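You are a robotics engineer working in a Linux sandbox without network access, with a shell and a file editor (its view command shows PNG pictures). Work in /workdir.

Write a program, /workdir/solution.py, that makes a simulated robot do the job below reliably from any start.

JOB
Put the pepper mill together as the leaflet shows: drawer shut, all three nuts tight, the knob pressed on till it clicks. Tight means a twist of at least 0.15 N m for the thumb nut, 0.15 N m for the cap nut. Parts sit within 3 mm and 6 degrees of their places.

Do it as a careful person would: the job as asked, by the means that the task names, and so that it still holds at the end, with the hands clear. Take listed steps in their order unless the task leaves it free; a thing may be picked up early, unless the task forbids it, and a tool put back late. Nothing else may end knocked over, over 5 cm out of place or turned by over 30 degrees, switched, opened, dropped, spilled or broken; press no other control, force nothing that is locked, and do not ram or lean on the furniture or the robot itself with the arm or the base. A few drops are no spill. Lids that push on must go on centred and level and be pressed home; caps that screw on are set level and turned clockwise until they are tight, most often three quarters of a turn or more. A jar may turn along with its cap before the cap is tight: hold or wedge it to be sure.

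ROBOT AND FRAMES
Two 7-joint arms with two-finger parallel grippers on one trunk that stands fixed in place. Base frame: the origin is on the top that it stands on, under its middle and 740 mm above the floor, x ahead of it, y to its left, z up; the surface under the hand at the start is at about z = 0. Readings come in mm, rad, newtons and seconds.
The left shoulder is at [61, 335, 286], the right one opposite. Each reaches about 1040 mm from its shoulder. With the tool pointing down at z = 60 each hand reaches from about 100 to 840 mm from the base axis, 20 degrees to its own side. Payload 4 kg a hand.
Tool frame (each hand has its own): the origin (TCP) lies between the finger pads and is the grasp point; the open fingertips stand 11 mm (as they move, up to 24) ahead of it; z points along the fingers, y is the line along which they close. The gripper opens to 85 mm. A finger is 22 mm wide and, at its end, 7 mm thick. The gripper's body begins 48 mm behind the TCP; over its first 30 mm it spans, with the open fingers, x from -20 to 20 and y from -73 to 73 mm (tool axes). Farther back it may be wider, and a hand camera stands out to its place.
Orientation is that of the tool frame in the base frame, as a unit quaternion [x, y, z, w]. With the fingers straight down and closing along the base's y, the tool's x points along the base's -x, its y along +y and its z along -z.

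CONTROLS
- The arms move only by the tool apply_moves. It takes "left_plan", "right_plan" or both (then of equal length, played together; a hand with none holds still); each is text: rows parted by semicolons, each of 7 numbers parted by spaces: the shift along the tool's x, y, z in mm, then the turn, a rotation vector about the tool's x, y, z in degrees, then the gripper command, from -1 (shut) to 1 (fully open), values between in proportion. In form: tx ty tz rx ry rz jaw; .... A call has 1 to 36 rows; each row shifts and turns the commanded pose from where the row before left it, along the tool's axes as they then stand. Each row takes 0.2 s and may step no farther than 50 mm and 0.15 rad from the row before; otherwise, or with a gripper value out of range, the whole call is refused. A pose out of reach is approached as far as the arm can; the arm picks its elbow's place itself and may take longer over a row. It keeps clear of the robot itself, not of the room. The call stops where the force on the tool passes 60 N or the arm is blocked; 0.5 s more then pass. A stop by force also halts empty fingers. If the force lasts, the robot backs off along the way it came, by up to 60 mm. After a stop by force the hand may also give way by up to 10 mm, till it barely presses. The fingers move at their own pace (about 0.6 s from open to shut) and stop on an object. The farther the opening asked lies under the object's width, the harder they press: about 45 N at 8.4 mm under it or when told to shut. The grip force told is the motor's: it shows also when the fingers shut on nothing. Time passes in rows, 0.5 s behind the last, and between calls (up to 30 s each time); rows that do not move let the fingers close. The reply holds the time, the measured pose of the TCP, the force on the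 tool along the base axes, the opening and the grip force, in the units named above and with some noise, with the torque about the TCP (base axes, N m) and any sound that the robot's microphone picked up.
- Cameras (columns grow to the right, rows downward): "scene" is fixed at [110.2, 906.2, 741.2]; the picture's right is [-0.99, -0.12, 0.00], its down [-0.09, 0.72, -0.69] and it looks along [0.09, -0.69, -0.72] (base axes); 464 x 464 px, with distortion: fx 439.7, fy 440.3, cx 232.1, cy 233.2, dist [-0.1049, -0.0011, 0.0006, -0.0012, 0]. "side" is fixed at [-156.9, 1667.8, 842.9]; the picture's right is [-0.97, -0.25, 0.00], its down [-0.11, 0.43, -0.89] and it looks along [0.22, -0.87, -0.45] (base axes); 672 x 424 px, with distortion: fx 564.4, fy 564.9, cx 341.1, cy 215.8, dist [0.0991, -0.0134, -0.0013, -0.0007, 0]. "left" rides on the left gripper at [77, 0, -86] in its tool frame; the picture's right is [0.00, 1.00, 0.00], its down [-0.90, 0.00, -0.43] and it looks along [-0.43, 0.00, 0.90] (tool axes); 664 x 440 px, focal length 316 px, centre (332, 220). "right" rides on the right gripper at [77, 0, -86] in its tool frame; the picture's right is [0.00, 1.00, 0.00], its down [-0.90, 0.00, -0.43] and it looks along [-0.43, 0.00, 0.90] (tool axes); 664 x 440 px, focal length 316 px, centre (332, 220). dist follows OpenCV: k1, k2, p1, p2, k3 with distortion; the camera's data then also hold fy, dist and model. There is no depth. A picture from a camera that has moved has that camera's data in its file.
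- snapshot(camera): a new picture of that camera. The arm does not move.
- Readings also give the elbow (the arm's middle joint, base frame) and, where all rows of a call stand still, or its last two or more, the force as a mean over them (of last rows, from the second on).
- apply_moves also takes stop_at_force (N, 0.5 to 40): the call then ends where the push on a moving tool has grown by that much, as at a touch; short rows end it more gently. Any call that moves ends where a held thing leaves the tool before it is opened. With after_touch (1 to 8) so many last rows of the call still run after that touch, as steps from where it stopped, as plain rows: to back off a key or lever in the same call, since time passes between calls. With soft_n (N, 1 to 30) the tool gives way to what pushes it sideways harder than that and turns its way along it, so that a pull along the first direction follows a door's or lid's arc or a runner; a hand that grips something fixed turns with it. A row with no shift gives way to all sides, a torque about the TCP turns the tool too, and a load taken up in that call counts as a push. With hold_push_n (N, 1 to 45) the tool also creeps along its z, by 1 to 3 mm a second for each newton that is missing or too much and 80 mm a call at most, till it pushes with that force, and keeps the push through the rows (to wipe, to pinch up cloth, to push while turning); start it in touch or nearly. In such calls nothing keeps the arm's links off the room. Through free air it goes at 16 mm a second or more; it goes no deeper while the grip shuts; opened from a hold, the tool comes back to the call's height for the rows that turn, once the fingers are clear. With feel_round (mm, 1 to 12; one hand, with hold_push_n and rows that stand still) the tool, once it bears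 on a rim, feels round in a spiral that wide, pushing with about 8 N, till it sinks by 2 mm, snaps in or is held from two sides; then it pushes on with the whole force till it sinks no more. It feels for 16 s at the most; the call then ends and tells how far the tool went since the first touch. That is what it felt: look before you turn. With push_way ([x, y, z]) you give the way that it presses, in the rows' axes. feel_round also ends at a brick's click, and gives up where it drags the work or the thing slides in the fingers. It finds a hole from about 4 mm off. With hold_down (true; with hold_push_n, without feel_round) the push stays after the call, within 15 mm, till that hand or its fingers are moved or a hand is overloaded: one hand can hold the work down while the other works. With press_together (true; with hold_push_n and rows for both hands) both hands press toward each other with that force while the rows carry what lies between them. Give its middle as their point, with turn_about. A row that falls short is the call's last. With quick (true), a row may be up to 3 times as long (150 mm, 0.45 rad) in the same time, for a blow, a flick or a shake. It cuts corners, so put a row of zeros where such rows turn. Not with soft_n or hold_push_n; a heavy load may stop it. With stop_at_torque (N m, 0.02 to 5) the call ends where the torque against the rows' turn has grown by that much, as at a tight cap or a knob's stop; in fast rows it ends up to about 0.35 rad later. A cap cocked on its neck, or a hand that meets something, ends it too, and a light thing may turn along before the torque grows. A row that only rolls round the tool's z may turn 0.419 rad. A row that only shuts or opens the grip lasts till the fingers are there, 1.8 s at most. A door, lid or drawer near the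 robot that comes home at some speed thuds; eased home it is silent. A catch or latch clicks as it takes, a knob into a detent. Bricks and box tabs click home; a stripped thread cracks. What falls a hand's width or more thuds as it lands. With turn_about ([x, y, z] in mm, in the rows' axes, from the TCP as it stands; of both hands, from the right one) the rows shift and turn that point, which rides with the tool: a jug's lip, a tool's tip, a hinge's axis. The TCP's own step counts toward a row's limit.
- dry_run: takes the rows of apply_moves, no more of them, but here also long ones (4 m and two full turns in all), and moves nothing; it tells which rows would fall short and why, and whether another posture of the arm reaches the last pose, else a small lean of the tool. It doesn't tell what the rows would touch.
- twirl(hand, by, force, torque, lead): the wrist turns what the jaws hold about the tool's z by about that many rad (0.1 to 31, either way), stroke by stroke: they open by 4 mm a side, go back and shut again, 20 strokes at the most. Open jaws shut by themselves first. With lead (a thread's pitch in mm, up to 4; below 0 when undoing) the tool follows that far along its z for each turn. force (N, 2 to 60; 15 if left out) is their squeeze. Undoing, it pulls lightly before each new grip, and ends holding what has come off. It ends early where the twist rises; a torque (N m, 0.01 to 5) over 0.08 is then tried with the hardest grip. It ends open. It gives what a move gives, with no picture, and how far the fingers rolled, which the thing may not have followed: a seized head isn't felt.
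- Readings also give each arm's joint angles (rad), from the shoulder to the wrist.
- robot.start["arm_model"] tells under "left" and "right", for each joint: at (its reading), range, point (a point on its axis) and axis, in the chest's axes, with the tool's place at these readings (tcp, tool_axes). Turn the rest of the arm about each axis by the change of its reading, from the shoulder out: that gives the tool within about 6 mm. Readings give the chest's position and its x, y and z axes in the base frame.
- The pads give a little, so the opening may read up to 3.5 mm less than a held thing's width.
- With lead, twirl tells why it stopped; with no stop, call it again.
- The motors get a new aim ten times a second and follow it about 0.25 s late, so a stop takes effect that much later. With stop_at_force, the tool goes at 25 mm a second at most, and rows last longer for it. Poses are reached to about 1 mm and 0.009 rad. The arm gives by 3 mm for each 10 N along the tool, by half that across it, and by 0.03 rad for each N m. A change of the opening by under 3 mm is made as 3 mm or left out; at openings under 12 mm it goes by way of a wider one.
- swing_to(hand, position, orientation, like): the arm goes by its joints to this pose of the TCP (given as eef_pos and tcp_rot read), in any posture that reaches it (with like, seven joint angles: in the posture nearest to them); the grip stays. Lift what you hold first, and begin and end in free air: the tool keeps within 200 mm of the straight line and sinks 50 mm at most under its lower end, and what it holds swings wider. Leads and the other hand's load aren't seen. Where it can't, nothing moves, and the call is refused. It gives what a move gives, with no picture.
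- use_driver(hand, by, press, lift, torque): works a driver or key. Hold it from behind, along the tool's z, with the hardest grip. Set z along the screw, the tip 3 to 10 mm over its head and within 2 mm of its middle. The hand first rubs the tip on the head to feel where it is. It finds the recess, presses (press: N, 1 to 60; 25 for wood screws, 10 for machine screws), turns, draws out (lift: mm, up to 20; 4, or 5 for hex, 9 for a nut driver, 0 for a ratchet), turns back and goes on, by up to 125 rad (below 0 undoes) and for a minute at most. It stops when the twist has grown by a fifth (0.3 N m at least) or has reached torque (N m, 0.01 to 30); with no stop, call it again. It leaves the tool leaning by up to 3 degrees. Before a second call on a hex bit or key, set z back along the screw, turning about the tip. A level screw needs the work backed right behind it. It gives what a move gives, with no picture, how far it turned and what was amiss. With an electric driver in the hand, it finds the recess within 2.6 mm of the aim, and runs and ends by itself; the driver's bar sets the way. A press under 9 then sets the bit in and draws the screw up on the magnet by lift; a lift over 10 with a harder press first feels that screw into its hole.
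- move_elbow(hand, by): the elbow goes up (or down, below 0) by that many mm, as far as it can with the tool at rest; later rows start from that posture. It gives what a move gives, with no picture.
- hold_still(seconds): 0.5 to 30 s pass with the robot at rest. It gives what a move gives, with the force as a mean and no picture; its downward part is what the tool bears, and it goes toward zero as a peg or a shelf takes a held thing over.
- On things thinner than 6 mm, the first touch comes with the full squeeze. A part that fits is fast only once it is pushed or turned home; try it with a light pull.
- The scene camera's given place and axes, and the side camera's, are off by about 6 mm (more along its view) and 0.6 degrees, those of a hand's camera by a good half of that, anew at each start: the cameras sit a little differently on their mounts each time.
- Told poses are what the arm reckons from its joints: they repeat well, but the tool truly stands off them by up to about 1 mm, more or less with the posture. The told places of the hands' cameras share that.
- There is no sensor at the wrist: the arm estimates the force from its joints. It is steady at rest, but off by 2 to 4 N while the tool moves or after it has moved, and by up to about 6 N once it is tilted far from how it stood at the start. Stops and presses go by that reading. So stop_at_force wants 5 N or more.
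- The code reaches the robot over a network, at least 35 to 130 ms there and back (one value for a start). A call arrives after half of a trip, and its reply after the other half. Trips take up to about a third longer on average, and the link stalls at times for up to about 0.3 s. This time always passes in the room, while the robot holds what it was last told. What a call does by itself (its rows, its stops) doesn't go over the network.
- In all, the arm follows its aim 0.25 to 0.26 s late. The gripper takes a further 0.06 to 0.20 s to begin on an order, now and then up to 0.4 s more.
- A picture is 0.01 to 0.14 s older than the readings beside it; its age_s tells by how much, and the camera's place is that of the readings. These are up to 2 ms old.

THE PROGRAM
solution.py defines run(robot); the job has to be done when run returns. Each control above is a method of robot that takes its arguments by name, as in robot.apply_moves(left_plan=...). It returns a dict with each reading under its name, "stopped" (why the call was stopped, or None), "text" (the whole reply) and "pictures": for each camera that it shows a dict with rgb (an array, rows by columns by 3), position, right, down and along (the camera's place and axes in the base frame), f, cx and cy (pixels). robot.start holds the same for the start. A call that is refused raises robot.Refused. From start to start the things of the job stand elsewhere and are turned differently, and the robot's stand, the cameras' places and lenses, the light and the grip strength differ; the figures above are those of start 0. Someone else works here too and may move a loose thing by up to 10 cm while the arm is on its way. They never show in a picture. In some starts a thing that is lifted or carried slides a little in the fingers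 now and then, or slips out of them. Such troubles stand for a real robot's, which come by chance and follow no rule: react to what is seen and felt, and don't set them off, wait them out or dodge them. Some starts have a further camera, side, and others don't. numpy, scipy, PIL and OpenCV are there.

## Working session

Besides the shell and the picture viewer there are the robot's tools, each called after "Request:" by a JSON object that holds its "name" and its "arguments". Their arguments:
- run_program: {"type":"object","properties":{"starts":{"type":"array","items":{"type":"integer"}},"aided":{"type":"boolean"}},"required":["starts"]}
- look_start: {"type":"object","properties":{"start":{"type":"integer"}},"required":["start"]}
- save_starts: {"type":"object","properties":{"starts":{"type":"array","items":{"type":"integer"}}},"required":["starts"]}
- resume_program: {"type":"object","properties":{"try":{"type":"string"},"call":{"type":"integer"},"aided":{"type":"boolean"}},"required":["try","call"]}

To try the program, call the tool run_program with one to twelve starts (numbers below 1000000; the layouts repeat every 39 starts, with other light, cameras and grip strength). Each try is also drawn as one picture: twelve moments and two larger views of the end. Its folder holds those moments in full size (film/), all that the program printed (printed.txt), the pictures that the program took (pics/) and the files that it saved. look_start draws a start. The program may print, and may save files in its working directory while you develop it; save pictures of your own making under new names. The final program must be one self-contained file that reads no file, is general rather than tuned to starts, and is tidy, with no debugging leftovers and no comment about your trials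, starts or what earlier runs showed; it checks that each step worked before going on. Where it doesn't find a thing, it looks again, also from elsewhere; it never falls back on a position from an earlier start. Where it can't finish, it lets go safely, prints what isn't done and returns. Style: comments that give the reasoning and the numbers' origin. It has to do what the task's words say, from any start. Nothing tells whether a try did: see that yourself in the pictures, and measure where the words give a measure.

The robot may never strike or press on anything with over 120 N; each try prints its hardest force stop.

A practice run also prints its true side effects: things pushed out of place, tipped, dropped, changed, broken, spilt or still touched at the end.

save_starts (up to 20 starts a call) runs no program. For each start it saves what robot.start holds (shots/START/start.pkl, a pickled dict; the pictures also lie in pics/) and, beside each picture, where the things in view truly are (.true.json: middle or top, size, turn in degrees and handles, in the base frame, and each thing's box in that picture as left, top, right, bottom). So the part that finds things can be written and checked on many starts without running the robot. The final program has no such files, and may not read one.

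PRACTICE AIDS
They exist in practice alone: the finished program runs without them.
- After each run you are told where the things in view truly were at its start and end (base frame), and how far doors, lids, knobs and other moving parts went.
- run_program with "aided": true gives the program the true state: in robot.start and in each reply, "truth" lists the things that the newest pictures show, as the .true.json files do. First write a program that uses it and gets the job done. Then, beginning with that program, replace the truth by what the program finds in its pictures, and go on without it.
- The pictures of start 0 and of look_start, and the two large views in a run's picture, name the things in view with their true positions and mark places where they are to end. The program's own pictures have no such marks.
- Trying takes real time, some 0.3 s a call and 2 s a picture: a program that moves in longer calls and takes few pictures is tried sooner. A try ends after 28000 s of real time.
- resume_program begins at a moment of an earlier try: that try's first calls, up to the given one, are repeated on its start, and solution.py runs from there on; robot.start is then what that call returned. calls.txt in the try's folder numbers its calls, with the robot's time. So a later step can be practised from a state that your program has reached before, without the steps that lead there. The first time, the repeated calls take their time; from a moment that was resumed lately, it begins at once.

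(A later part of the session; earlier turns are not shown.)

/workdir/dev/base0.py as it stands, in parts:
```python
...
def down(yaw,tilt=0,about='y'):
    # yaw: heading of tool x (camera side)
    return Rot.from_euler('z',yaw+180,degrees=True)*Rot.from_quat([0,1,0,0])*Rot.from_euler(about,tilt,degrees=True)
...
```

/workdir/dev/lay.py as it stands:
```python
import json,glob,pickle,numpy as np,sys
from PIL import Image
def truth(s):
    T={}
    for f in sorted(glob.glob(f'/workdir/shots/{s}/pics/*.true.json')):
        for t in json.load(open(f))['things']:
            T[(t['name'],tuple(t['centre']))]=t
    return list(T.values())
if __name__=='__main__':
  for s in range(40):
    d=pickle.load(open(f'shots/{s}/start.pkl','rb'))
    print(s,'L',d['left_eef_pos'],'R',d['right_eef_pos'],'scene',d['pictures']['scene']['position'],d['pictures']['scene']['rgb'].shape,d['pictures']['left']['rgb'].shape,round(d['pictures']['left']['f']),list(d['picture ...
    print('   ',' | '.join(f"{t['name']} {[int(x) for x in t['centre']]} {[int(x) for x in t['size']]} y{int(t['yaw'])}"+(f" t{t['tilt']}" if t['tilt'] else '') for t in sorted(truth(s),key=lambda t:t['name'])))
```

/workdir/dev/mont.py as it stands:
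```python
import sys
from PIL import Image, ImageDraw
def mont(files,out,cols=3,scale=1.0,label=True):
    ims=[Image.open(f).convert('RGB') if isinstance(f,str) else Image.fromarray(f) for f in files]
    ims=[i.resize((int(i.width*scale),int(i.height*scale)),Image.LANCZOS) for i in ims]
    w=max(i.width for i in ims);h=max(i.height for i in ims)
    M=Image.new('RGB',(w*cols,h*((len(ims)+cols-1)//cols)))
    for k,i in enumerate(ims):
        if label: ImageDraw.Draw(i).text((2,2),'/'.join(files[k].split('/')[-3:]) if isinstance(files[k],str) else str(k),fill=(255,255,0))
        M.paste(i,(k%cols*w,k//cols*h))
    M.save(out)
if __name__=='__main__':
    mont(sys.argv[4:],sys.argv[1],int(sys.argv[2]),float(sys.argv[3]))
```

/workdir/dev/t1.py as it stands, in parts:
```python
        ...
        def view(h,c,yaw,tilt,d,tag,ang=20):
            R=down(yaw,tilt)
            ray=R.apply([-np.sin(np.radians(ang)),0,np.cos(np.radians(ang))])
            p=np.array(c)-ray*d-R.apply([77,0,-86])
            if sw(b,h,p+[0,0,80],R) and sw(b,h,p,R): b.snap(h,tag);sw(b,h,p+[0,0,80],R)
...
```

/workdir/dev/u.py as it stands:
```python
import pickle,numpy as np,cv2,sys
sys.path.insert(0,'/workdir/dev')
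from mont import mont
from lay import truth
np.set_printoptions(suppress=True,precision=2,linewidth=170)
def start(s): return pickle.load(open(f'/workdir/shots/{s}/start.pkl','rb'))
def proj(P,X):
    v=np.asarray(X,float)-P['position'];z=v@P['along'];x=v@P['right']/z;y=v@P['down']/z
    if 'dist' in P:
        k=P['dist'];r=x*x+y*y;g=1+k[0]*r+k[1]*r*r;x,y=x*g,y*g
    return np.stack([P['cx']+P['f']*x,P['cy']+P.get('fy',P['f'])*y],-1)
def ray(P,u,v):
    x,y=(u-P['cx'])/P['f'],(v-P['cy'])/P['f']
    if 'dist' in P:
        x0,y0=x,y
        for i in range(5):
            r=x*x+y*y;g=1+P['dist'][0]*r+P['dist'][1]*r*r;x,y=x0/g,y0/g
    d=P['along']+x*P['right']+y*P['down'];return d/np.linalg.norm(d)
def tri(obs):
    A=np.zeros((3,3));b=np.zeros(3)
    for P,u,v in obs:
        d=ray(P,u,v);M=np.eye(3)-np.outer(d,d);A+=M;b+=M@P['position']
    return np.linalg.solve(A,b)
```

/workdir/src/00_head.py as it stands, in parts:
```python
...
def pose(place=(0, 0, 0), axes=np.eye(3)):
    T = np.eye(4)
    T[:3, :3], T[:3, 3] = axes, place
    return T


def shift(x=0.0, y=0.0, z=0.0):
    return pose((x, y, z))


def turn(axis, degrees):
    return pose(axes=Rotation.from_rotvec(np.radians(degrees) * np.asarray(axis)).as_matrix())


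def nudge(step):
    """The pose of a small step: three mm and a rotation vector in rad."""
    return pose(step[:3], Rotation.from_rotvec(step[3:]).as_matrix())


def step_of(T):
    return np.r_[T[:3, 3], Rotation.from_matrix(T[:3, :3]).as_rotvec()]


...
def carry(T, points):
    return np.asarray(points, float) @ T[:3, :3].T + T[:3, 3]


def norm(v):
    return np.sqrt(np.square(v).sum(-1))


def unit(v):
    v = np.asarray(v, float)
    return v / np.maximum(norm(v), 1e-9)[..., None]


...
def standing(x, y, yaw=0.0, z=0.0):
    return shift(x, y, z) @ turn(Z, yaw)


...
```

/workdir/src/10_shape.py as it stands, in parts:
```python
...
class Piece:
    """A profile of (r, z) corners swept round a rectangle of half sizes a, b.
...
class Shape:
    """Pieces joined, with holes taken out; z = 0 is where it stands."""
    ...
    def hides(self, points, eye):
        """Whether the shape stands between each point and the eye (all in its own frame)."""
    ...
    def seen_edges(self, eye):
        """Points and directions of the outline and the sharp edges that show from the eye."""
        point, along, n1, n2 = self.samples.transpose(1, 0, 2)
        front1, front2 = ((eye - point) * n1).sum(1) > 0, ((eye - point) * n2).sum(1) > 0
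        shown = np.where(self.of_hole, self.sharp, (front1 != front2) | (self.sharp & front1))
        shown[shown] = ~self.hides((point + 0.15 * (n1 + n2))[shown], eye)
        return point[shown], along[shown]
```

```bash
cd /workdir; cat > src/20_view.py <<'E'


# ----------------------------------------------------------------------------
# Pictures of the hands' cameras, and fitting shapes to their edges
# ----------------------------------------------------------------------------

# The camera in the tool frame as the robot tells it: right, down, along.
MOUNT = pose((76.9, 0.0, -85.9), np.array([Y, unit((-0.903, 0, -0.43)), unit((-0.43, 0, 0.903))]).T)
FOCAL, CENTRE, FRAME = 316.4, np.array([332.0, 220.0]), np.array([664, 440])


def tip_ahead(opening):
    """How far the fingertips stand ahead of the TCP: 11 mm open, 24 mm shut, on a 57 mm link."""
    return 24.3 - 57.15 + np.sqrt(57.15 ** 2 - (opening / 2 - 5.3) ** 2)


def project(points):
    """Pixels of points that are given in the camera's frame."""
    return CENTRE - 0.5 + FOCAL * points[..., :2] / np.maximum(points[..., 2:], 1.0)


def paint(mask, points, value=1):
    """Fills the outline of a convex body that is given in the camera's frame."""
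    points = points[points[:, 2] > 5]
    if len(points) > 2:
        pixels = np.clip(project(points), -3000, 3000) * 8
        cv2.fillConvexPoly(mask, cv2.convexHull(pixels.astype(np.int32)), value, shift=3)


def block(xs, ys, zs):
    return np.array(list(itertools.product(xs, ys, zs)), float)


def gripper_mask(mount, opening):
    """Where a hand's own fingers, links and body lie in its picture, with about a mm to spare."""
    mask = np.zeros(FRAME[::-1], np.uint8)
    tip, half = tip_ahead(opening), opening / 2
    pad = np.r_[block((-12, 12), (half - 1, half + 9), (tip - 39, tip + 1)),
                block((-9, 9), (half + 17,), (tip - 39, tip - 16))]
    links = np.r_[block((-15, 15), (half + 3, half + 24), (tip - 37,)),
                  block((-21, 21), (half + 1, half + 36), (tip - 48,)),
                  block((-21, 21), (half / 2, 75), (-62,))]
    for body in (pad, links, block((-38, 32), (0, 38), (-62, -66))):
        for side in (1, -1):
            paint(mask, carry(inv(mount), body * (1, side, 1)))
    return mask


class View:
    """One picture with the pose of the tool that took it."""

    def __init__(self, picture, hand, opening, mounts):
        self.rgb, self.hand, self.opening, self.mounts = picture["rgb"], hand, opening, mounts
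        axes = np.array([picture["right"], picture["down"], picture["along"]]).T
        self.tool = pose(picture["position"], Rotation.from_matrix(axes).as_matrix()) @ inv(MOUNT)
        # Logarithms make an edge as strong in shade as in light; 20 keeps the grain of black down.
        self.log = np.log(cv2.GaussianBlur(self.rgb.astype(np.float32), (0, 0), 0.6) + 20)
        self.blind = gripper_mask(mounts[hand], opening)

    @property
    def camera(self):
        return self.tool @ self.mounts[self.hand]

    def pixels(self, points):
        return project(carry(inv(self.camera), points))

    def rays(self, pixels):
        flat = (np.asarray(pixels, float) - CENTRE + 0.5) / FOCAL
        return np.concatenate([flat, np.ones_like(flat[..., :1])], -1) @ self.camera[:3, :3].T

    def on_level(self, pixels, z):
        """Where the pixels' rays meet the level z; rays that rise end far away."""
        eye, rays = self.camera[:3, 3], self.rays(pixels)
        return eye + rays * ((z - eye[2]) / np.minimum(rays[..., 2:], -1e-3))

    def shows(self, pixels):
        col, row = np.clip(np.round(pixels), 0, FRAME - 1).astype(int).T
        return ((pixels > 3) & (pixels < FRAME - 4)).all(-1) & (self.blind[row, col] == 0).T

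    def steps(self, pixels, normals, reach):
        """Colour change per pixel along each normal, at half pixels out to the reach."""
        offsets = np.arange(-reach - 1, reach + 1.1, 0.5)
        line = pixels[:, None] + offsets[:, None] * normals[:, None]
        sideways = normals[:, None, ::-1] * (1, -1)
        values = sum(cv2.remap(self.log, (line + k * sideways).astype(np.float32), None, cv2.INTER_LINEAR,
                               borderMode=cv2.BORDER_REPLICATE) for k in (-1, 0, 1)) / 3
        return offsets[1:-1], norm(values[:, 2:] - values[:, :-2])


class Outline:
    """A shape's edges as one view should show them, given the shape's pose and what may hide it."""

    def __init__(self, shape, T, view, others=(), only=None):
        self.view = view
        eye = view.camera[:3, 3]
        points, along = shape.seen_edges(carry(inv(T), eye))
        keep = view.shows(view.pixels(carry(T, points)))
        if only:
            keep &= only(points)
        for other, place in others:
            keep &= ~other.hides(carry(inv(place) @ T, points), carry(inv(place), eye))
        self.points, self.along = points[keep], along[keep]

    def match(self, T, reach):
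        """Pixels from each sample to the picture's edge, their weights, and how a step changes them."""
        M = inv(self.view.camera) @ T
        p = carry(M, self.points)
        pixels = project(p)
        normals = unit(project(p + 0.1 * self.along @ M[:3, :3].T) - pixels)[:, ::-1] * (1, -1)
        offsets, step = self.view.steps(pixels, normals, reach)
        mid, rows = step[:, 1:-1], np.arange(len(p))
        peaks = (mid >= step[:, :-2]) & (mid > step[:, 2:])
        k = (peaks * mid / (mid + 0.15) * np.exp(-(offsets[1:-1] / reach) ** 2)).argmax(1)
        a, b, c = step[rows, k], step[rows, k + 1], step[rows, k + 2]
        miss = offsets[k + 1] + np.clip(0.25 * (a - c) / np.minimum(a - 2 * b + c, -1e-6), -0.25, 0.25)
        # The table's grain makes steps of about 0.025; real edges are over 0.08.
        weight = peaks[rows, k] * np.clip((b - 0.025) / 0.06, 0, 1)
        pull = np.c_[normals, -(normals * p[:, :2]).sum(1) / p[:, 2]] * FOCAL / p[:, 2:]
        own = pull @ M[:3, :3]
        return miss, weight, np.c_[own, np.cross(self.points, own)], -np.c_[pull, np.cross(p, pull)]


def fit(shape, T, views, freedom, reaches=(8, 5, 3, 2), others=(), only=None):
    """Moves a shape till its edges lie on the pictures'.

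    freedom: how far it is expected to be off along and about its own axes (mm, degrees).
    Returns the pose and the share of its edges that were found within a pixel.
    """
    stiff = 1 / np.square(np.r_[freedom[:3], np.radians(freedom[3:])] + 1e-5)
    first, share = T, 0.0
    for reach in reaches:
        outlines = [o for o in (Outline(shape, T, v, others, only) for v in views) if len(o.points) > 5]
        if not outlines:
            return T, 0.0
        for _ in range(2):
            miss, weight, slope, _ = (np.concatenate(c) for c in zip(*(o.match(T, reach) for o in outlines)))
            share = float(np.mean(weight * (np.abs(miss) < 1.0)))
            step, gone = np.zeros(6), step_of(inv(first) @ T)
            for scale in (reach, reach / 2, reach / 4):
                w = weight / (1 + ((miss - slope @ step) / scale) ** 2)
                step = np.linalg.solve(slope.T * w @ slope + np.diag(stiff), slope.T @ (w * miss) - stiff * gone)
            T = T @ nudge(step)
    return T, share


def fit_mount(shape, T, views, reaches=(10, 6, 4, 3, 2, 2)):
    """Fits a shape's pose and the camera's seat on the hand together, from views all round it."""
    hand, mounts = views[0].hand, views[0].mounts
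    # The shape stands flat on the table; the camera is off by some 4 mm and 0.4 degrees.
    stiff = 1 / np.square([50, 50, 0.05, 0.001, 0.001, 1, 4, 4, 4, 0.007, 0.007, 0.007])
    first = T
    for reach in reaches:
        outlines = [o for o in (Outline(shape, T, v) for v in views) if len(o.points) > 5]
        for _ in range(2):
            found = [o.match(T, reach) for o in outlines]
            miss, weight, by_pose, by_mount = (np.concatenate(c) for c in zip(*found))
            slope, step = np.c_[by_pose, by_mount], np.zeros(12)
            gone = np.r_[step_of(inv(first) @ T), step_of(inv(MOUNT) @ mounts[hand])]
            for scale in (reach, reach / 2, reach / 4):
                w = weight / (1 + ((miss - slope @ step) / scale) ** 2)
                step = np.linalg.solve(slope.T * w @ slope + np.diag(stiff), slope.T @ (w * miss) - stiff * gone)
            T, mounts[hand] = T @ nudge(step[:6]), mounts[hand] @ nudge(step[6:])
    return T, [float(np.mean(w * (np.abs(m) < 1.0))) for m, w, _, _ in found]
E
cat >> dev/u.py <<'E'
def load(pat='[0-9]*'):
    import glob,types
    m=types.ModuleType('S');src=''.join(open(f).read() for f in sorted(glob.glob('/workdir/src/'+pat+'.py')))
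    open('/tmp/S_all.py','w').write(src);exec(compile(src,'/tmp/S_all.py','exec'),m.__dict__);return m
def overlay(S,v,items,z=3,pad=20,size=None,draw=True):
    pts=[v.pixels(S.carry(T,S.Outline(sh,T,v).points)) for sh,T in items];A=np.concatenate(pts+[np.clip(v.pixels(S.carry(items[0][1],items[0][0].middle))[None],10,[650,430])])
    lo=np.maximum(A.min(0)-pad,0).astype(int);hi=np.minimum(A.max(0)+pad,[664,440]).astype(int)
    if size: z=size/(hi-lo).max()
    im=cv2.resize(v.rgb[lo[1]:hi[1],lo[0]:hi[0]],None,fx=z,fy=z,interpolation=cv2.INTER_CUBIC)
    im=(255*(im/255.)**.7).astype(np.uint8)
    if draw:
      for p in A[:-1]: cv2.circle(im,tuple((((p-lo+.5)*z-.5)*16).astype(int)),12,(0,255,0),-1,cv2.LINE_AA,4)
    return im
E
cat > dev/dims.py <<'E'
from u import *
from scipy.spatial import cKDTree
def fitdims(S,make,d,free,groups,reaches=(8,5,3,2,2),freedom=(5,5,.01,.01,.01,5),mount=False):
    # groups: list of [T,views]
    for reach in reaches:
        sh=make(**d)
        for g in groups:
            if mount and len(g[1])>2: g[0],sc=S.fit_mount(sh,g[0],g[1],(reach,))
            else: g[0],sc=S.fit(sh,g[0],g[1],g[2] if len(g)>2 else freedom,(reach,))
        shs=[make(**{**d,k:d[k]+.1}) for k in free]
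        M=[];W=[];J=[]
        for gi,g in enumerate(groups):
            T=g[0]
            for v in g[1]:
                o=S.Outline(sh,T,v)
                if len(o.points)<5: continue
                m,w,sl,_=o.match(T,reach);cols=[]
                for s2 in shs:
                    f=lambda p,a:np.c_[p,3*np.abs(a)]
                    i=cKDTree(f(s2.samples[:,0],s2.samples[:,1])).query(f(o.points,o.along))[1]
                    dp=s2.samples[i,0]-o.points;dp-=o.along*(dp*o.along).sum(1)[:,None];dp[S.norm(dp)>.3]=0
                    cols.append((dp*sl[:,:3]).sum(1)/.1)
                P=np.zeros((len(m),6*len(groups)));P[:,6*gi:6*gi+6]=sl
                M.append(m);W.append(w);J.append(np.c_[np.array(cols).T,P])
        M,W,J=map(np.concatenate,(M,W,J));st=np.zeros(J.shape[1])
        fr=[np.array(g[2] if len(g)>2 else freedom) for g in groups]
        stiff=np.concatenate([np.ones(len(free))*1.]+[1/np.r_[f[:3],np.radians(f[3:])]**2 for f in fr])
        for sc_ in(reach,reach/2,reach/4):
            w=W/(1+((M-J@st)/sc_)**2);st=np.linalg.solve(J.T*w@J+np.diag(stiff),J.T@(w*M))
        for k,x in zip(free,st): d[k]+=x
        for gi,g in enumerate(groups): g[0]=g[0]@S.nudge(st[len(free)+6*gi:][:6])
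    print({k:round(float(x),2) for k,x in d.items()},np.round(sc,2))
    return make(**d)
E
cat > dev/d1.py <<'E'
from dims import *
S=load();box,rod,Piece=S.box,S.rod,S.Piece
log,pics=pickle.load(open(f'/workdir/runs/005_start38/log.pkl','rb'))
Ms=[]
for s in (38,29,6):
  for P in pickle.load(open(f'/workdir/runs/005_start{s}/log.pkl','rb'))[1]:
    h=P['hand'];T=S.pose(P['state'][h+'_eef_pos'],S.Rotation.from_quat(P['state'][h+'_tcp_rot']).as_matrix())
    Ms.append(S.step_of(S.inv(T)@S.pose(P['position'],np.array([P['right'],P['down'],P['along']]).T)@S.inv(S.MOUNT)))
print(np.mean(Ms,0)*[1,1,1,57,57,57],np.std(Ms,0)*[1,1,1,57,57,57])
mounts={h:S.MOUNT.copy() for h in S.HANDS}
V=[S.View(p,p['hand'],p['state'][p['hand']+'_width'],mounts) for p in pics]
def case(top,zt,zu,base,zb,wall,inner,px,rp,rs,zs,rf,zf,ro,ri,zl,rl,zp,yf):
    P=[box(-base,base,-base,base,0,zb,1.5),box(-wall,-inner,-yf,wall,zb,zu),box(inner,wall,-yf,wall,zb,zu),box(-wall,wall,inner,wall,zb,zu),box(-top,top,-top,top,zu,zt),
       Piece([(0,zu),(rl,zu),(rl,zl),(ri,zl),(ri,zt),(0,zt)],hole=True),rod(ro,zt-.6,zt,hole=True)]
    for x in(-px,px): P.append(Piece([(0,zt),(rf,zt),(rf,zf),(rp,zf),(rp,zs),(rs,zs),(rs,zp),(0,zp)],at=S.shift(x)))
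    return S.Shape(P,2.5)
d=dict(top=59,zt=68,zu=54,base=62,zb=8,wall=55,inner=43,px=45,rp=3.7,rs=3,zs=104,rf=7,zf=71,ro=23.5,ri=20.7,zl=56,rl=16,zp=121,yf=55)
g=[[S.standing(352,-72,-91),V[:4]],[S.standing(352,-72,-91),V[8:]]]
sh=fitdims(S,case,d,[k for k in d if k not in('base',)],g,reaches=(12,8,8,5,5,3,3,2,2),mount=True)
for h in mounts: print(S.step_of(S.inv(S.MOUNT)@mounts[h])*[1,1,1,57,57,57])
print([x[0][:3,3] for x in g])
ims=[overlay(S,v,[(sh,x[0])],size=640) for x in g for v in x[1]]
mont([ims[i] for i in (0,2,3,4,5,6)],'/workdir/pics/m.png',3,1)
pickle.dump(mounts,open('/tmp/m38.pkl','wb'))
E
cd dev; time python3 d1.py
```

```text
[-0.12 -0.21 -0.3   0.01 -0.03  0.05] [0.47 0.42 0.45 0.06 0.09 0.06]
{'top': 59.05, 'zt': 68.49, 'zu': 51.06, 'base': 62.0, 'zb': 8.72, 'wall': 54.99, 'inner': 42.86, 'px': 46.11, 'rp': 2.83, 'rs': 2.56, 'zs': 107.27, 'rf': 6.98, 'zf': 72.26, 'ro': 20.37, 'ri': 20.71, 'zl': 56.75, 'rl': 15.99, 'zp': 120.01, 'yf': 54.98} [0.92 0.88 0.87]
[ 0.74 -1.93  0.76 -0.31 -0.18 -0.41]
[ 6.17 -4.21  1.26  0.47 -0.25 -0.24]
[array([351.59, -71.5 ,   0.97]), array([350.55, -67.73,  -0.11])]
real	0m18.971s
user	0m19.759s
sys	0m0.172s
```

View /workdir/pics/m.png

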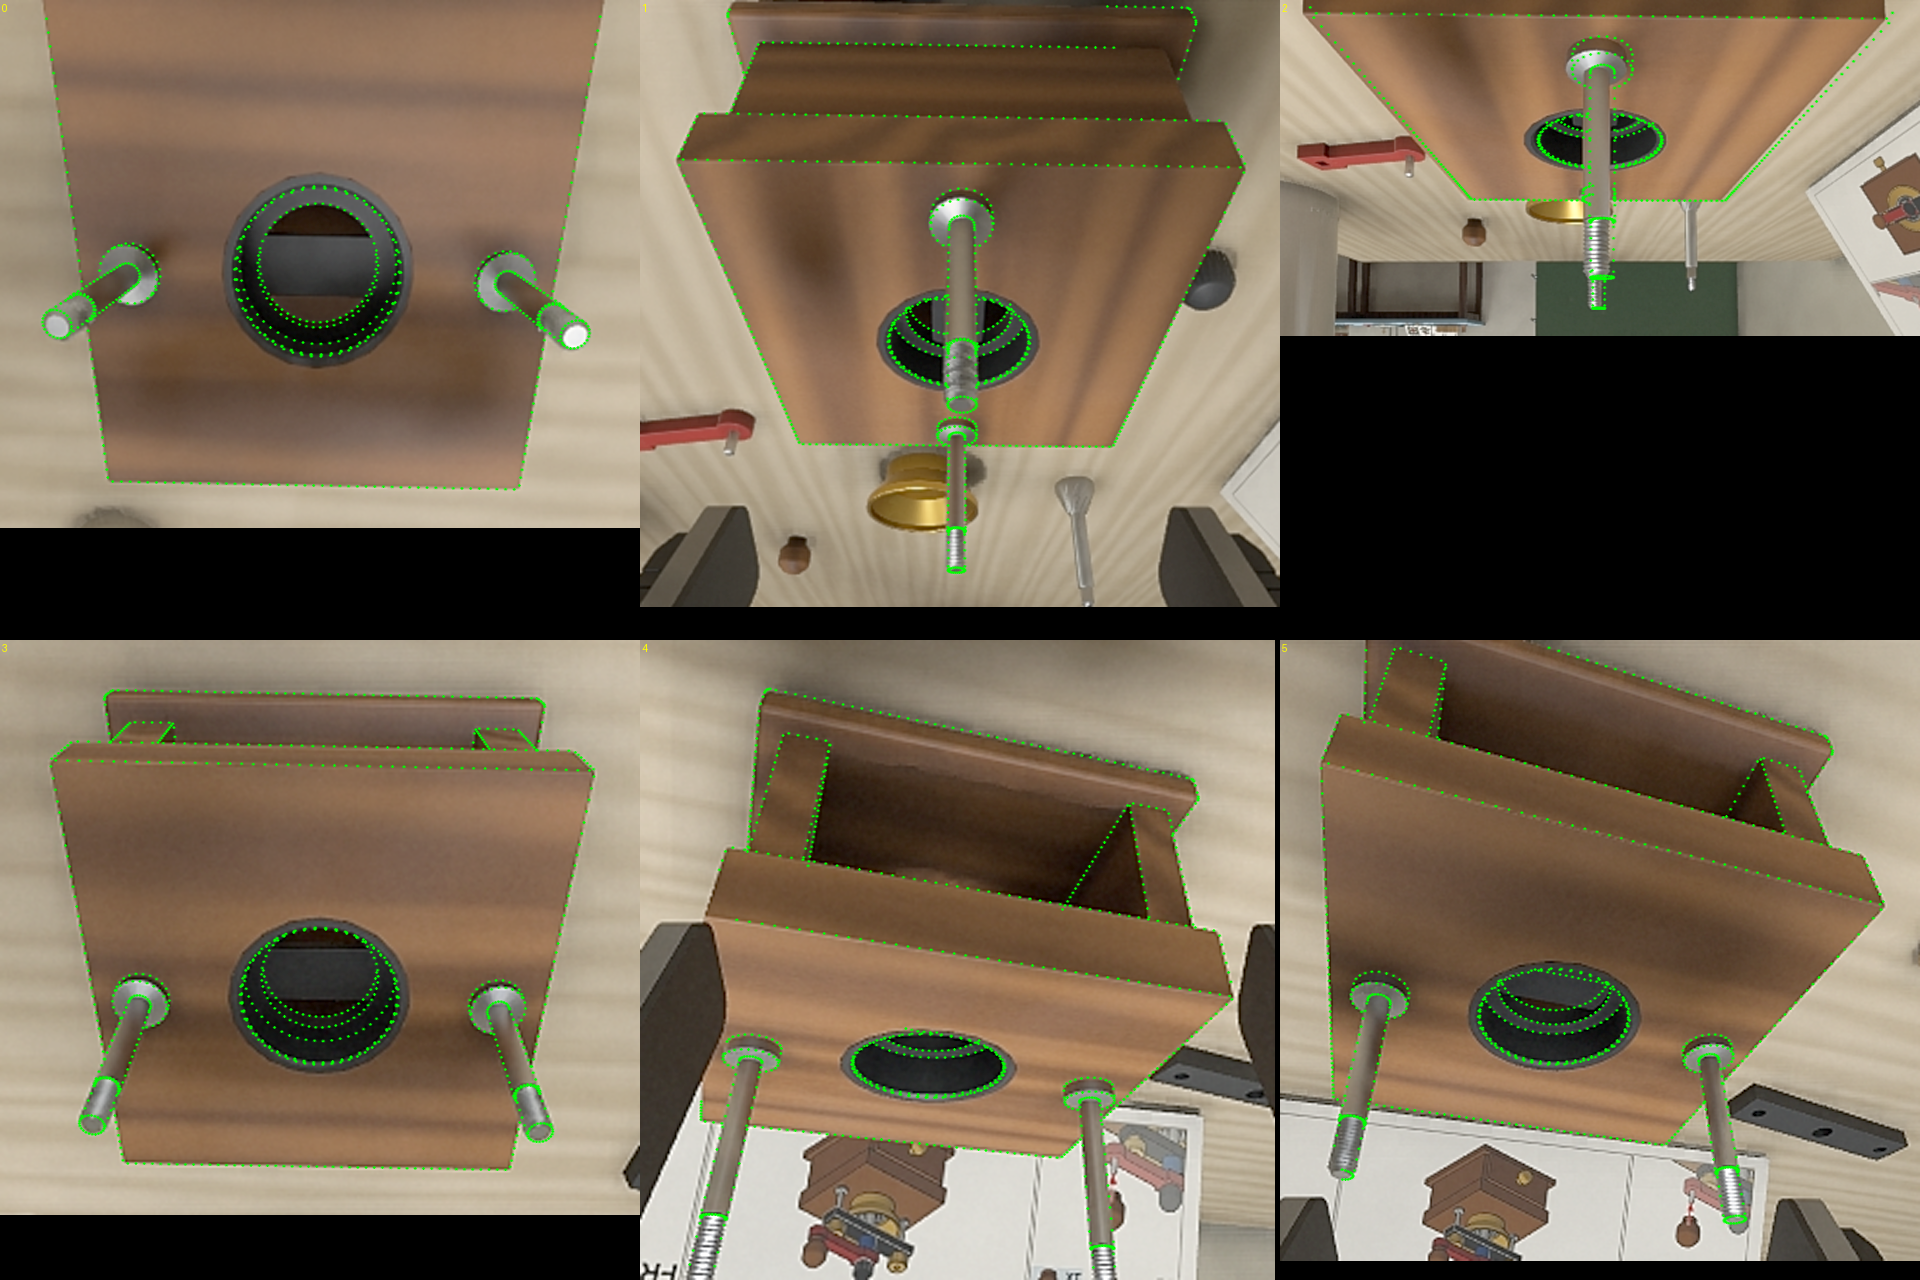

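```bash
cd /workdir/dev; cat > d2.py <<'E'
from dims import *
S=load();box,rod,Piece=S.box,S.rod,S.Piece
log,pics=pickle.load(open(f'/workdir/runs/005_start38/log.pkl','rb'))
mounts=pickle.load(open('/tmp/m38.pkl','rb'))
V=[S.View(p,p['hand'],p['state'][p['hand']+'_width'],mounts) for p in pics]
def case(top,zt,zu,base,zb,wall,inner,px,rp,rf,zf,ro,ri,zl,rl,zp,yf,rc):
    P=[box(-base,base,-base,base,0,zb,2),box(-wall,-inner,-yf,wall,zb,zu),box(inner,wall,-yf,wall,zb,zu),box(-inner,inner,inner,wall,zb,zu),box(-top,top,-top,top,zu,zt),
       Piece([(0,zu),(rl,zu),(rl,zl),(ri,zl),(ri,zt),(0,zt)],hole=True),rod(ro,zt-.4,zt,hole=True)]
    for x in(-px,px): P.append(Piece([(0,zt),(rf,zt),(rf,zf),(rp,zf),(rp,zp-1),(rc,zp),(0,zp)],at=S.shift(x)))
    return S.Shape(P,2.5)
d=dict(top=59,zt=68,zu=50.5,base=62,zb=8,wall=55,inner=43,px=46,rp=3,rf=7,zf=72,ro=24,ri=20.7,zl=56,rl=16,zp=121,yf=55,rc=2)
F=(5,5,5,3,3,3)
g=[[S.standing(351.6,-71.5,-91,1),[v],F] for v in V[:4]]+[[S.standing(350.5,-67.7,-91),[v],F] for v in V[8:]]
sh=fitdims(S,case,d,[k for k in d if k not in('top','zt')],g,reaches=(5,3,3,2,2))
def drawer(hw,yb,yf,h,t,fw,y1,fh,rk,k0,k1,zk,rn,zfl):
    r=2
    arc=lambda cx,cz,a:[(cx+r*np.cos(x),cz+r*np.sin(x)) for x in np.radians(a)]
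    prof=[(0,0)]+arc(t-r,r,[-90,-45,0])+arc(t-r,h-r,[0,30,60,90])+arc(r+.01,h-r,[90,120,150,180])+[(.01,zfl),(0,zfl)]
    return S.Shape([Piece(prof,hw-t,(yb-yf)/2-t,S.shift(0,(yb+yf)/2)),box(-fw,fw,y1,yf,0,fh,2),
      Piece([(0,-y1),(rn,-y1),(rn,k0),(rk,k0),(rk,k1-1.5),(rk-1.5,k1),(0,k1)],at=S.shift(z=zk)@S.turn(S.X,90))],2.5)
d=dict(hw=41.5,yb=62,yf=-34,h=36,t=5,fw=49,y1=-42,fh=40,rk=8,k0=50,k1=62,zk=20,rn=4,zfl=4)
g=[[S.standing(285,210,-18,1),V[4:8],(3,3,.01,.01,.01,2)]]
sh=fitdims(S,drawer,d,[k for k in d if k not in('yb',)],g,reaches=(12,8,8,5,3,3,2,2))
ims=[overlay(S,v,[(sh,x[0])],size=500) for x in g for v in x[1]]
mont(ims,'/workdir/pics/m.png',4,1)
# rectified side views of the held parts
out=[]
for s,idx in((29,(2,6,10)),(23,(2,3,4)),(6,(2,6,10))):
    pics=pickle.load(open(f'/workdir/runs/005_start{s}/log.pkl','rb'))[1]
    for i in idx:
        P=pics[i];c=np.array(P['state']['right_eef_pos']);k=10 if P['tag'][:4] not in('hopp','burr') else 5
        xs,zs=np.meshgrid(np.arange(-210,210)/k,-np.arange(0,400)/k)
        uv=proj(P,np.stack([c[0]-xs,c[1]+0*xs,c[2]+zs-(0 if k==5 else 5)],-1)).astype(np.float32)
        im=cv2.remap(P['rgb'],uv,None,cv2.INTER_CUBIC);im=(255*(im/255.)**.6).astype(np.uint8)
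        im[::5*k,::4]=(0,255,0);im[::4,210%(5*k)::5*k]=(0,255,0);out.append(im)
mont(out,'/workdir/pics/m2.png',5,1)
E
time python3 d2.py
```

```text
{'top': 59.0, 'zt': 68.0, 'zu': 50.43, 'base': 62.14, 'zb': 8.08, 'wall': 54.93, 'inner': 42.86, 'px': 46.08, 'rp': 2.89, 'rf': 7.02, 'zf': 71.44, 'ro': 23.65, 'ri': 20.35, 'zl': 56.34, 'rl': 15.87, 'zp': 118.44, 'yf': 54.89, 'rc': 2.87} 0.88
{'hw': 42.14, 'yb': 62.0, 'yf': -34.37, 'h': 35.13, 't': 5.39, 'fw': 48.9, 'y1': -41.98, 'fh': 39.35, 'rk': 8.69, 'k0': 51.14, 'k1': 61.93, 'zk': 21.22, 'rn': 4.21, 'zfl': 4.0} 0.87
real	0m12.838s
user	0m13.384s
sys	0m0.168s
```

View /workdir/pics/m.png

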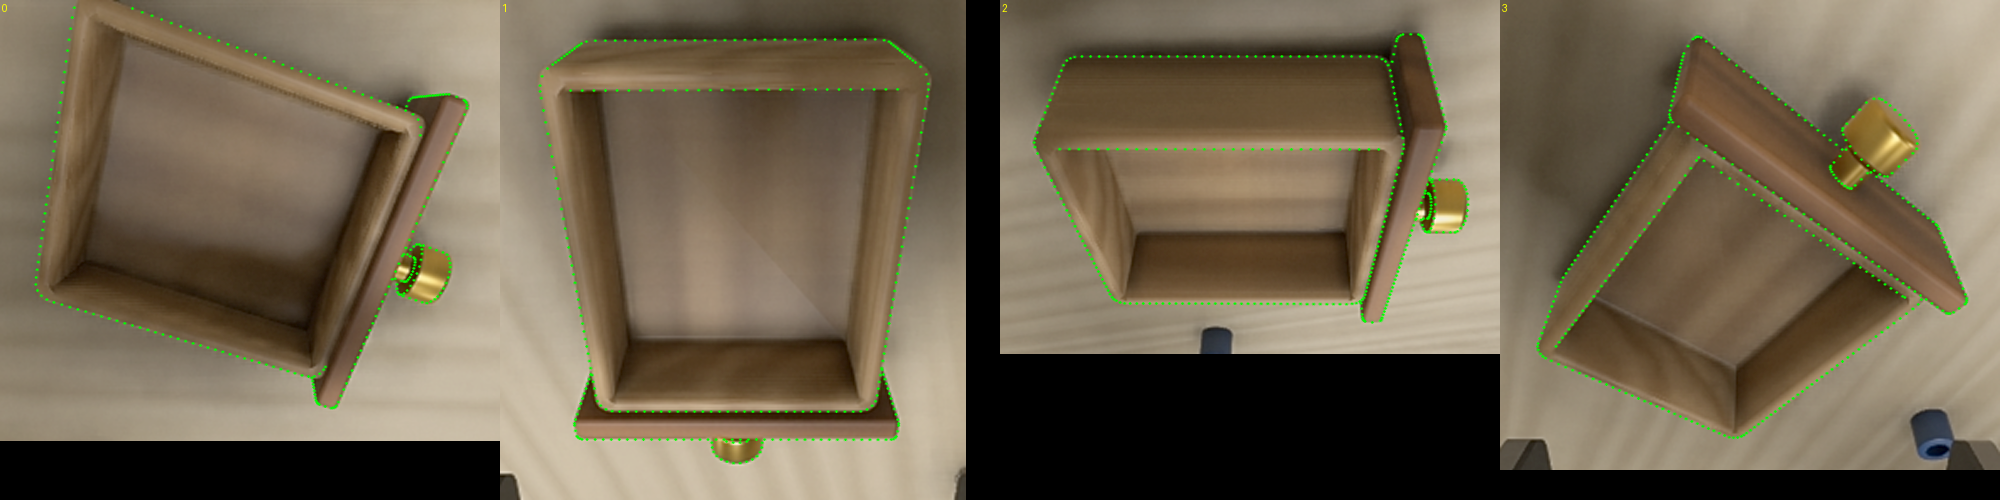

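View /workdir/pics/m2.png

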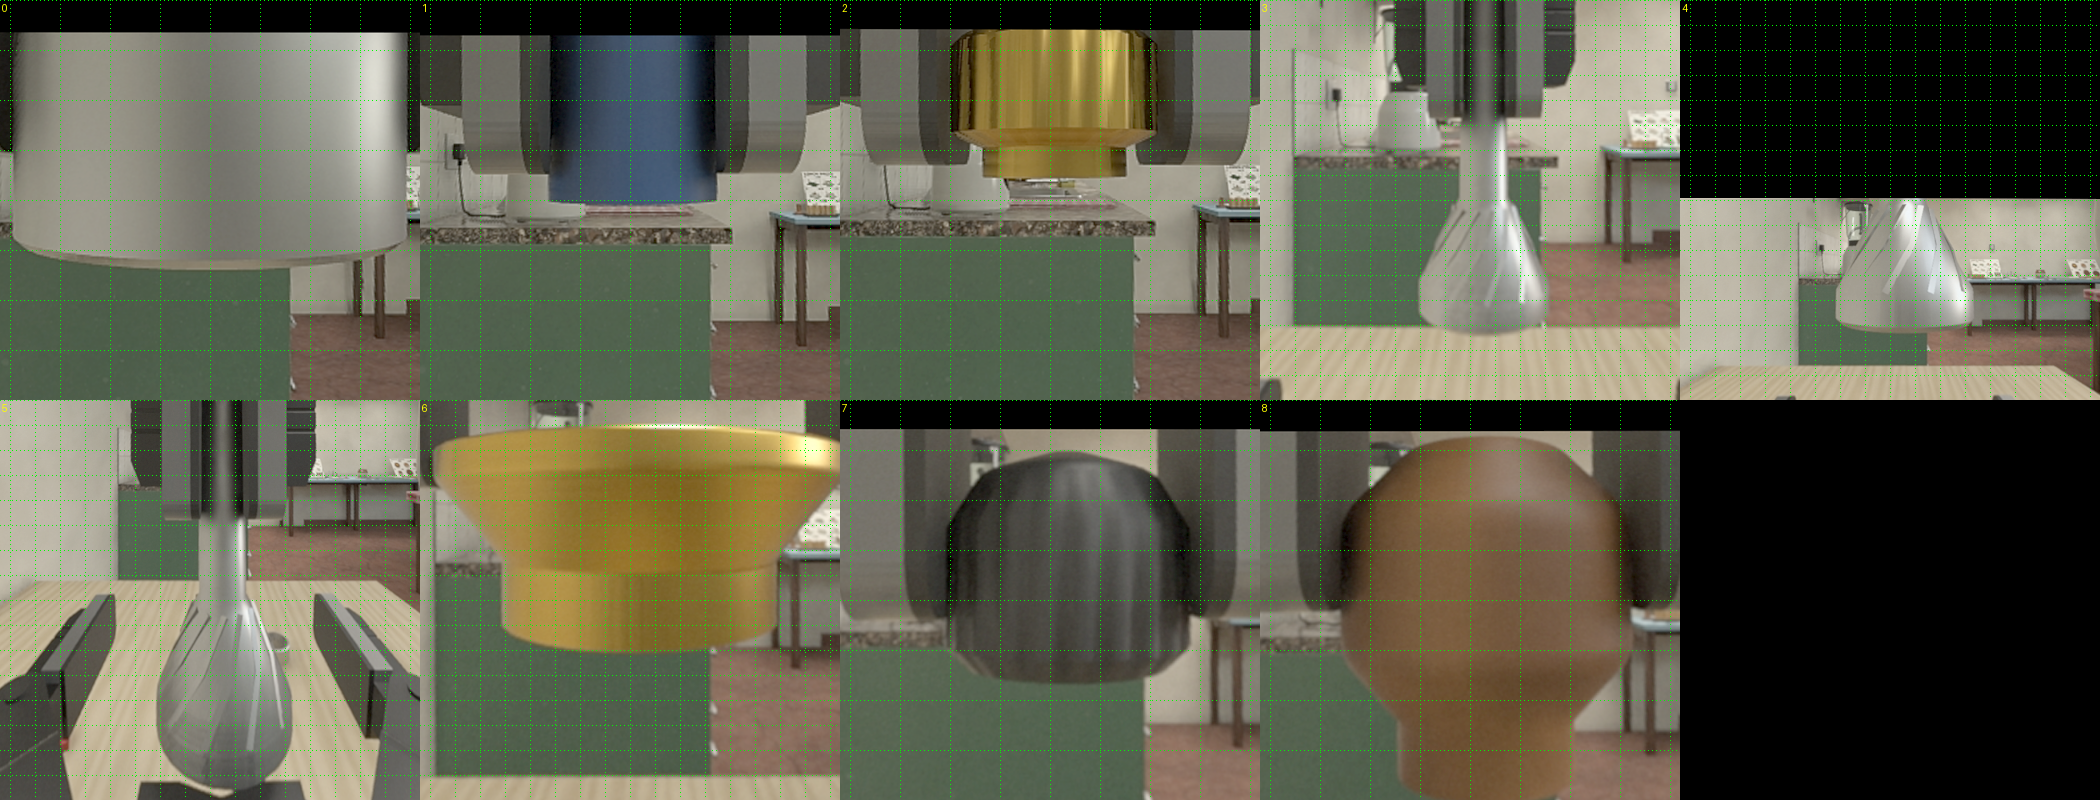

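```bash
cd /workdir/dev; cat > d3.py <<'E'
from dims import *
S=load();box,rod,Piece=S.box,S.rod,S.Piece
runs={k:pickle.load(open(f'/workdir/runs/{k}/log.pkl','rb'))[1] for k in('004_start29','004_start23','005_start29','005_start23','005_start6','005_start38')}
mounts={h:S.MOUNT.copy() for h in S.HANDS}
def groups(name,sh,maxd=190):
    G=[]
    for k,pics in runs.items():
        for p in pics:
            for t in p['truth']:
                if t['name']==name and t['foot_top_z'][0]<1:
                    v=S.View(p,p['hand'],p['state'][p['hand']+'_width'],mounts)
                    T=S.standing(*t['centre'][:2],t['yaw'])@S.shift(*-sh.middle[:2])
                    if S.norm(T[:3,3]-v.camera[:3,3])<maxd and v.shows(v.pixels(np.array([t['centre']])))[0]:
                        best=max((S.fit(sh,T@S.shift(dx,dy),[v],(5,5,.5,.2,.2,1),(8,5,3,2)) for dx in(-3,3) for dy in(-3,3)),key=lambda x:x[1])
                        if best[1]>.3: G.append([best[0],[v],(3,3,3,.3,.3,1)])
    return G[:6]
def crank(hx,hw,aw,h,z0,z1,L,re,rp,sq):
    return S.Shape([box(-hx,hx,-hw,hw,0,h),box(hx-1,L,-aw,aw,z0,z1),rod(re,0,h,L),rod(rp,h,24,L),box(-sq,sq,-sq,sq,0,h,hole=True)])
def bridge(r0,r1,px): return S.Shape([box(-57,57,-11,11,0,10),rod(r0,0,10,hole=True),rod(r1,0,10,px,True),rod(r1,0,10,-px,True)])
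def ring(ri,rb): return S.Shape([Piece([(rb,0),(19.2,0),(20,.8),(20,22),(ri,22),(rb,8)])])
def spacer(ri): return S.Shape([Piece([(ri,0),(9,0),(9,17),(ri,17)])])
def thumb(ri): return S.Shape([Piece([(ri,0),(7.5,0),(7.5,3),(11,4.5),(11,13),(10,14),(ri,14)])])
def hopper(ri,rc,zc,zr,rt): return S.Shape([Piece([(ri,0),(rc,0),(rc,zc),(36,zr),(36,30),(rt,30),(ri,zc)])])
ims=[]
for name,f,d,fix in [('crank',crank,dict(hx=11,hw=11,aw=7,h=10,z0=0,z1=10,L=68,re=10,rp=3,sq=4),('L','hw')),('bridge bar',bridge,dict(r0=5.5,r1=3.5,px=46),()),('ring burr',ring,dict(ri=17,rb=14.5),()),('spacer sleeve',spacer,dict(ri=5.5),()),('thumb nut',thumb,dict(ri=3.3),()),('hopper',hopper,dict(ri=21,rc=24.3,zc=11,zr=27,rt=33),())]:
    g=groups(name,f(**d));print(name,len(g))
    sh=fitdims(S,f,d,[k for k in d if k not in fix],g,reaches=(5,3,3,2,2))
    ims+=[overlay(S,x[1][0],[(sh,x[0])],size=330,pad=8) for x in g[:6 if name=='crank' else 2]]
p=runs['005_start38'][3];ims.append(cv2.resize(p['rgb'][140:220,360:440],None,fx=4,fy=4,interpolation=cv2.INTER_CUBIC))
p=runs['004_start23'][1];ims.append(cv2.resize(p['rgb'][150:310,252:412],None,fx=2,fy=2,interpolation=cv2.INTER_CUBIC))
mont(ims,'/workdir/pics/m.png',6,1)
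E
time python3 d3.py
```

```text
crank 3
{'hx': 10.83, 'hw': 11.0, 'aw': 6.89, 'h': 8.98, 'z0': 0.15, 'z1': 8.82, 'L': 68.0, 're': 9.93, 'rp': 2.99, 'sq': 3.87} 0.94
bridge bar 3
{'r0': 5.61, 'r1': 3.67, 'px': 46.06} 0.94
ring burr 5
{'ri': 17.31, 'rb': 14.79} 0.82
spacer sleeve 5
{'ri': 5.28} 0.97
thumb nut 5
{'ri': 3.33} 0.95
hopper 3
{'ri': 21.0, 'rc': 24.3, 'zc': 12.73, 'zr': 29.75, 'rt': 33.47} 0.93
real	0m7.220s
user	0m7.521s
sys	0m0.296s
```

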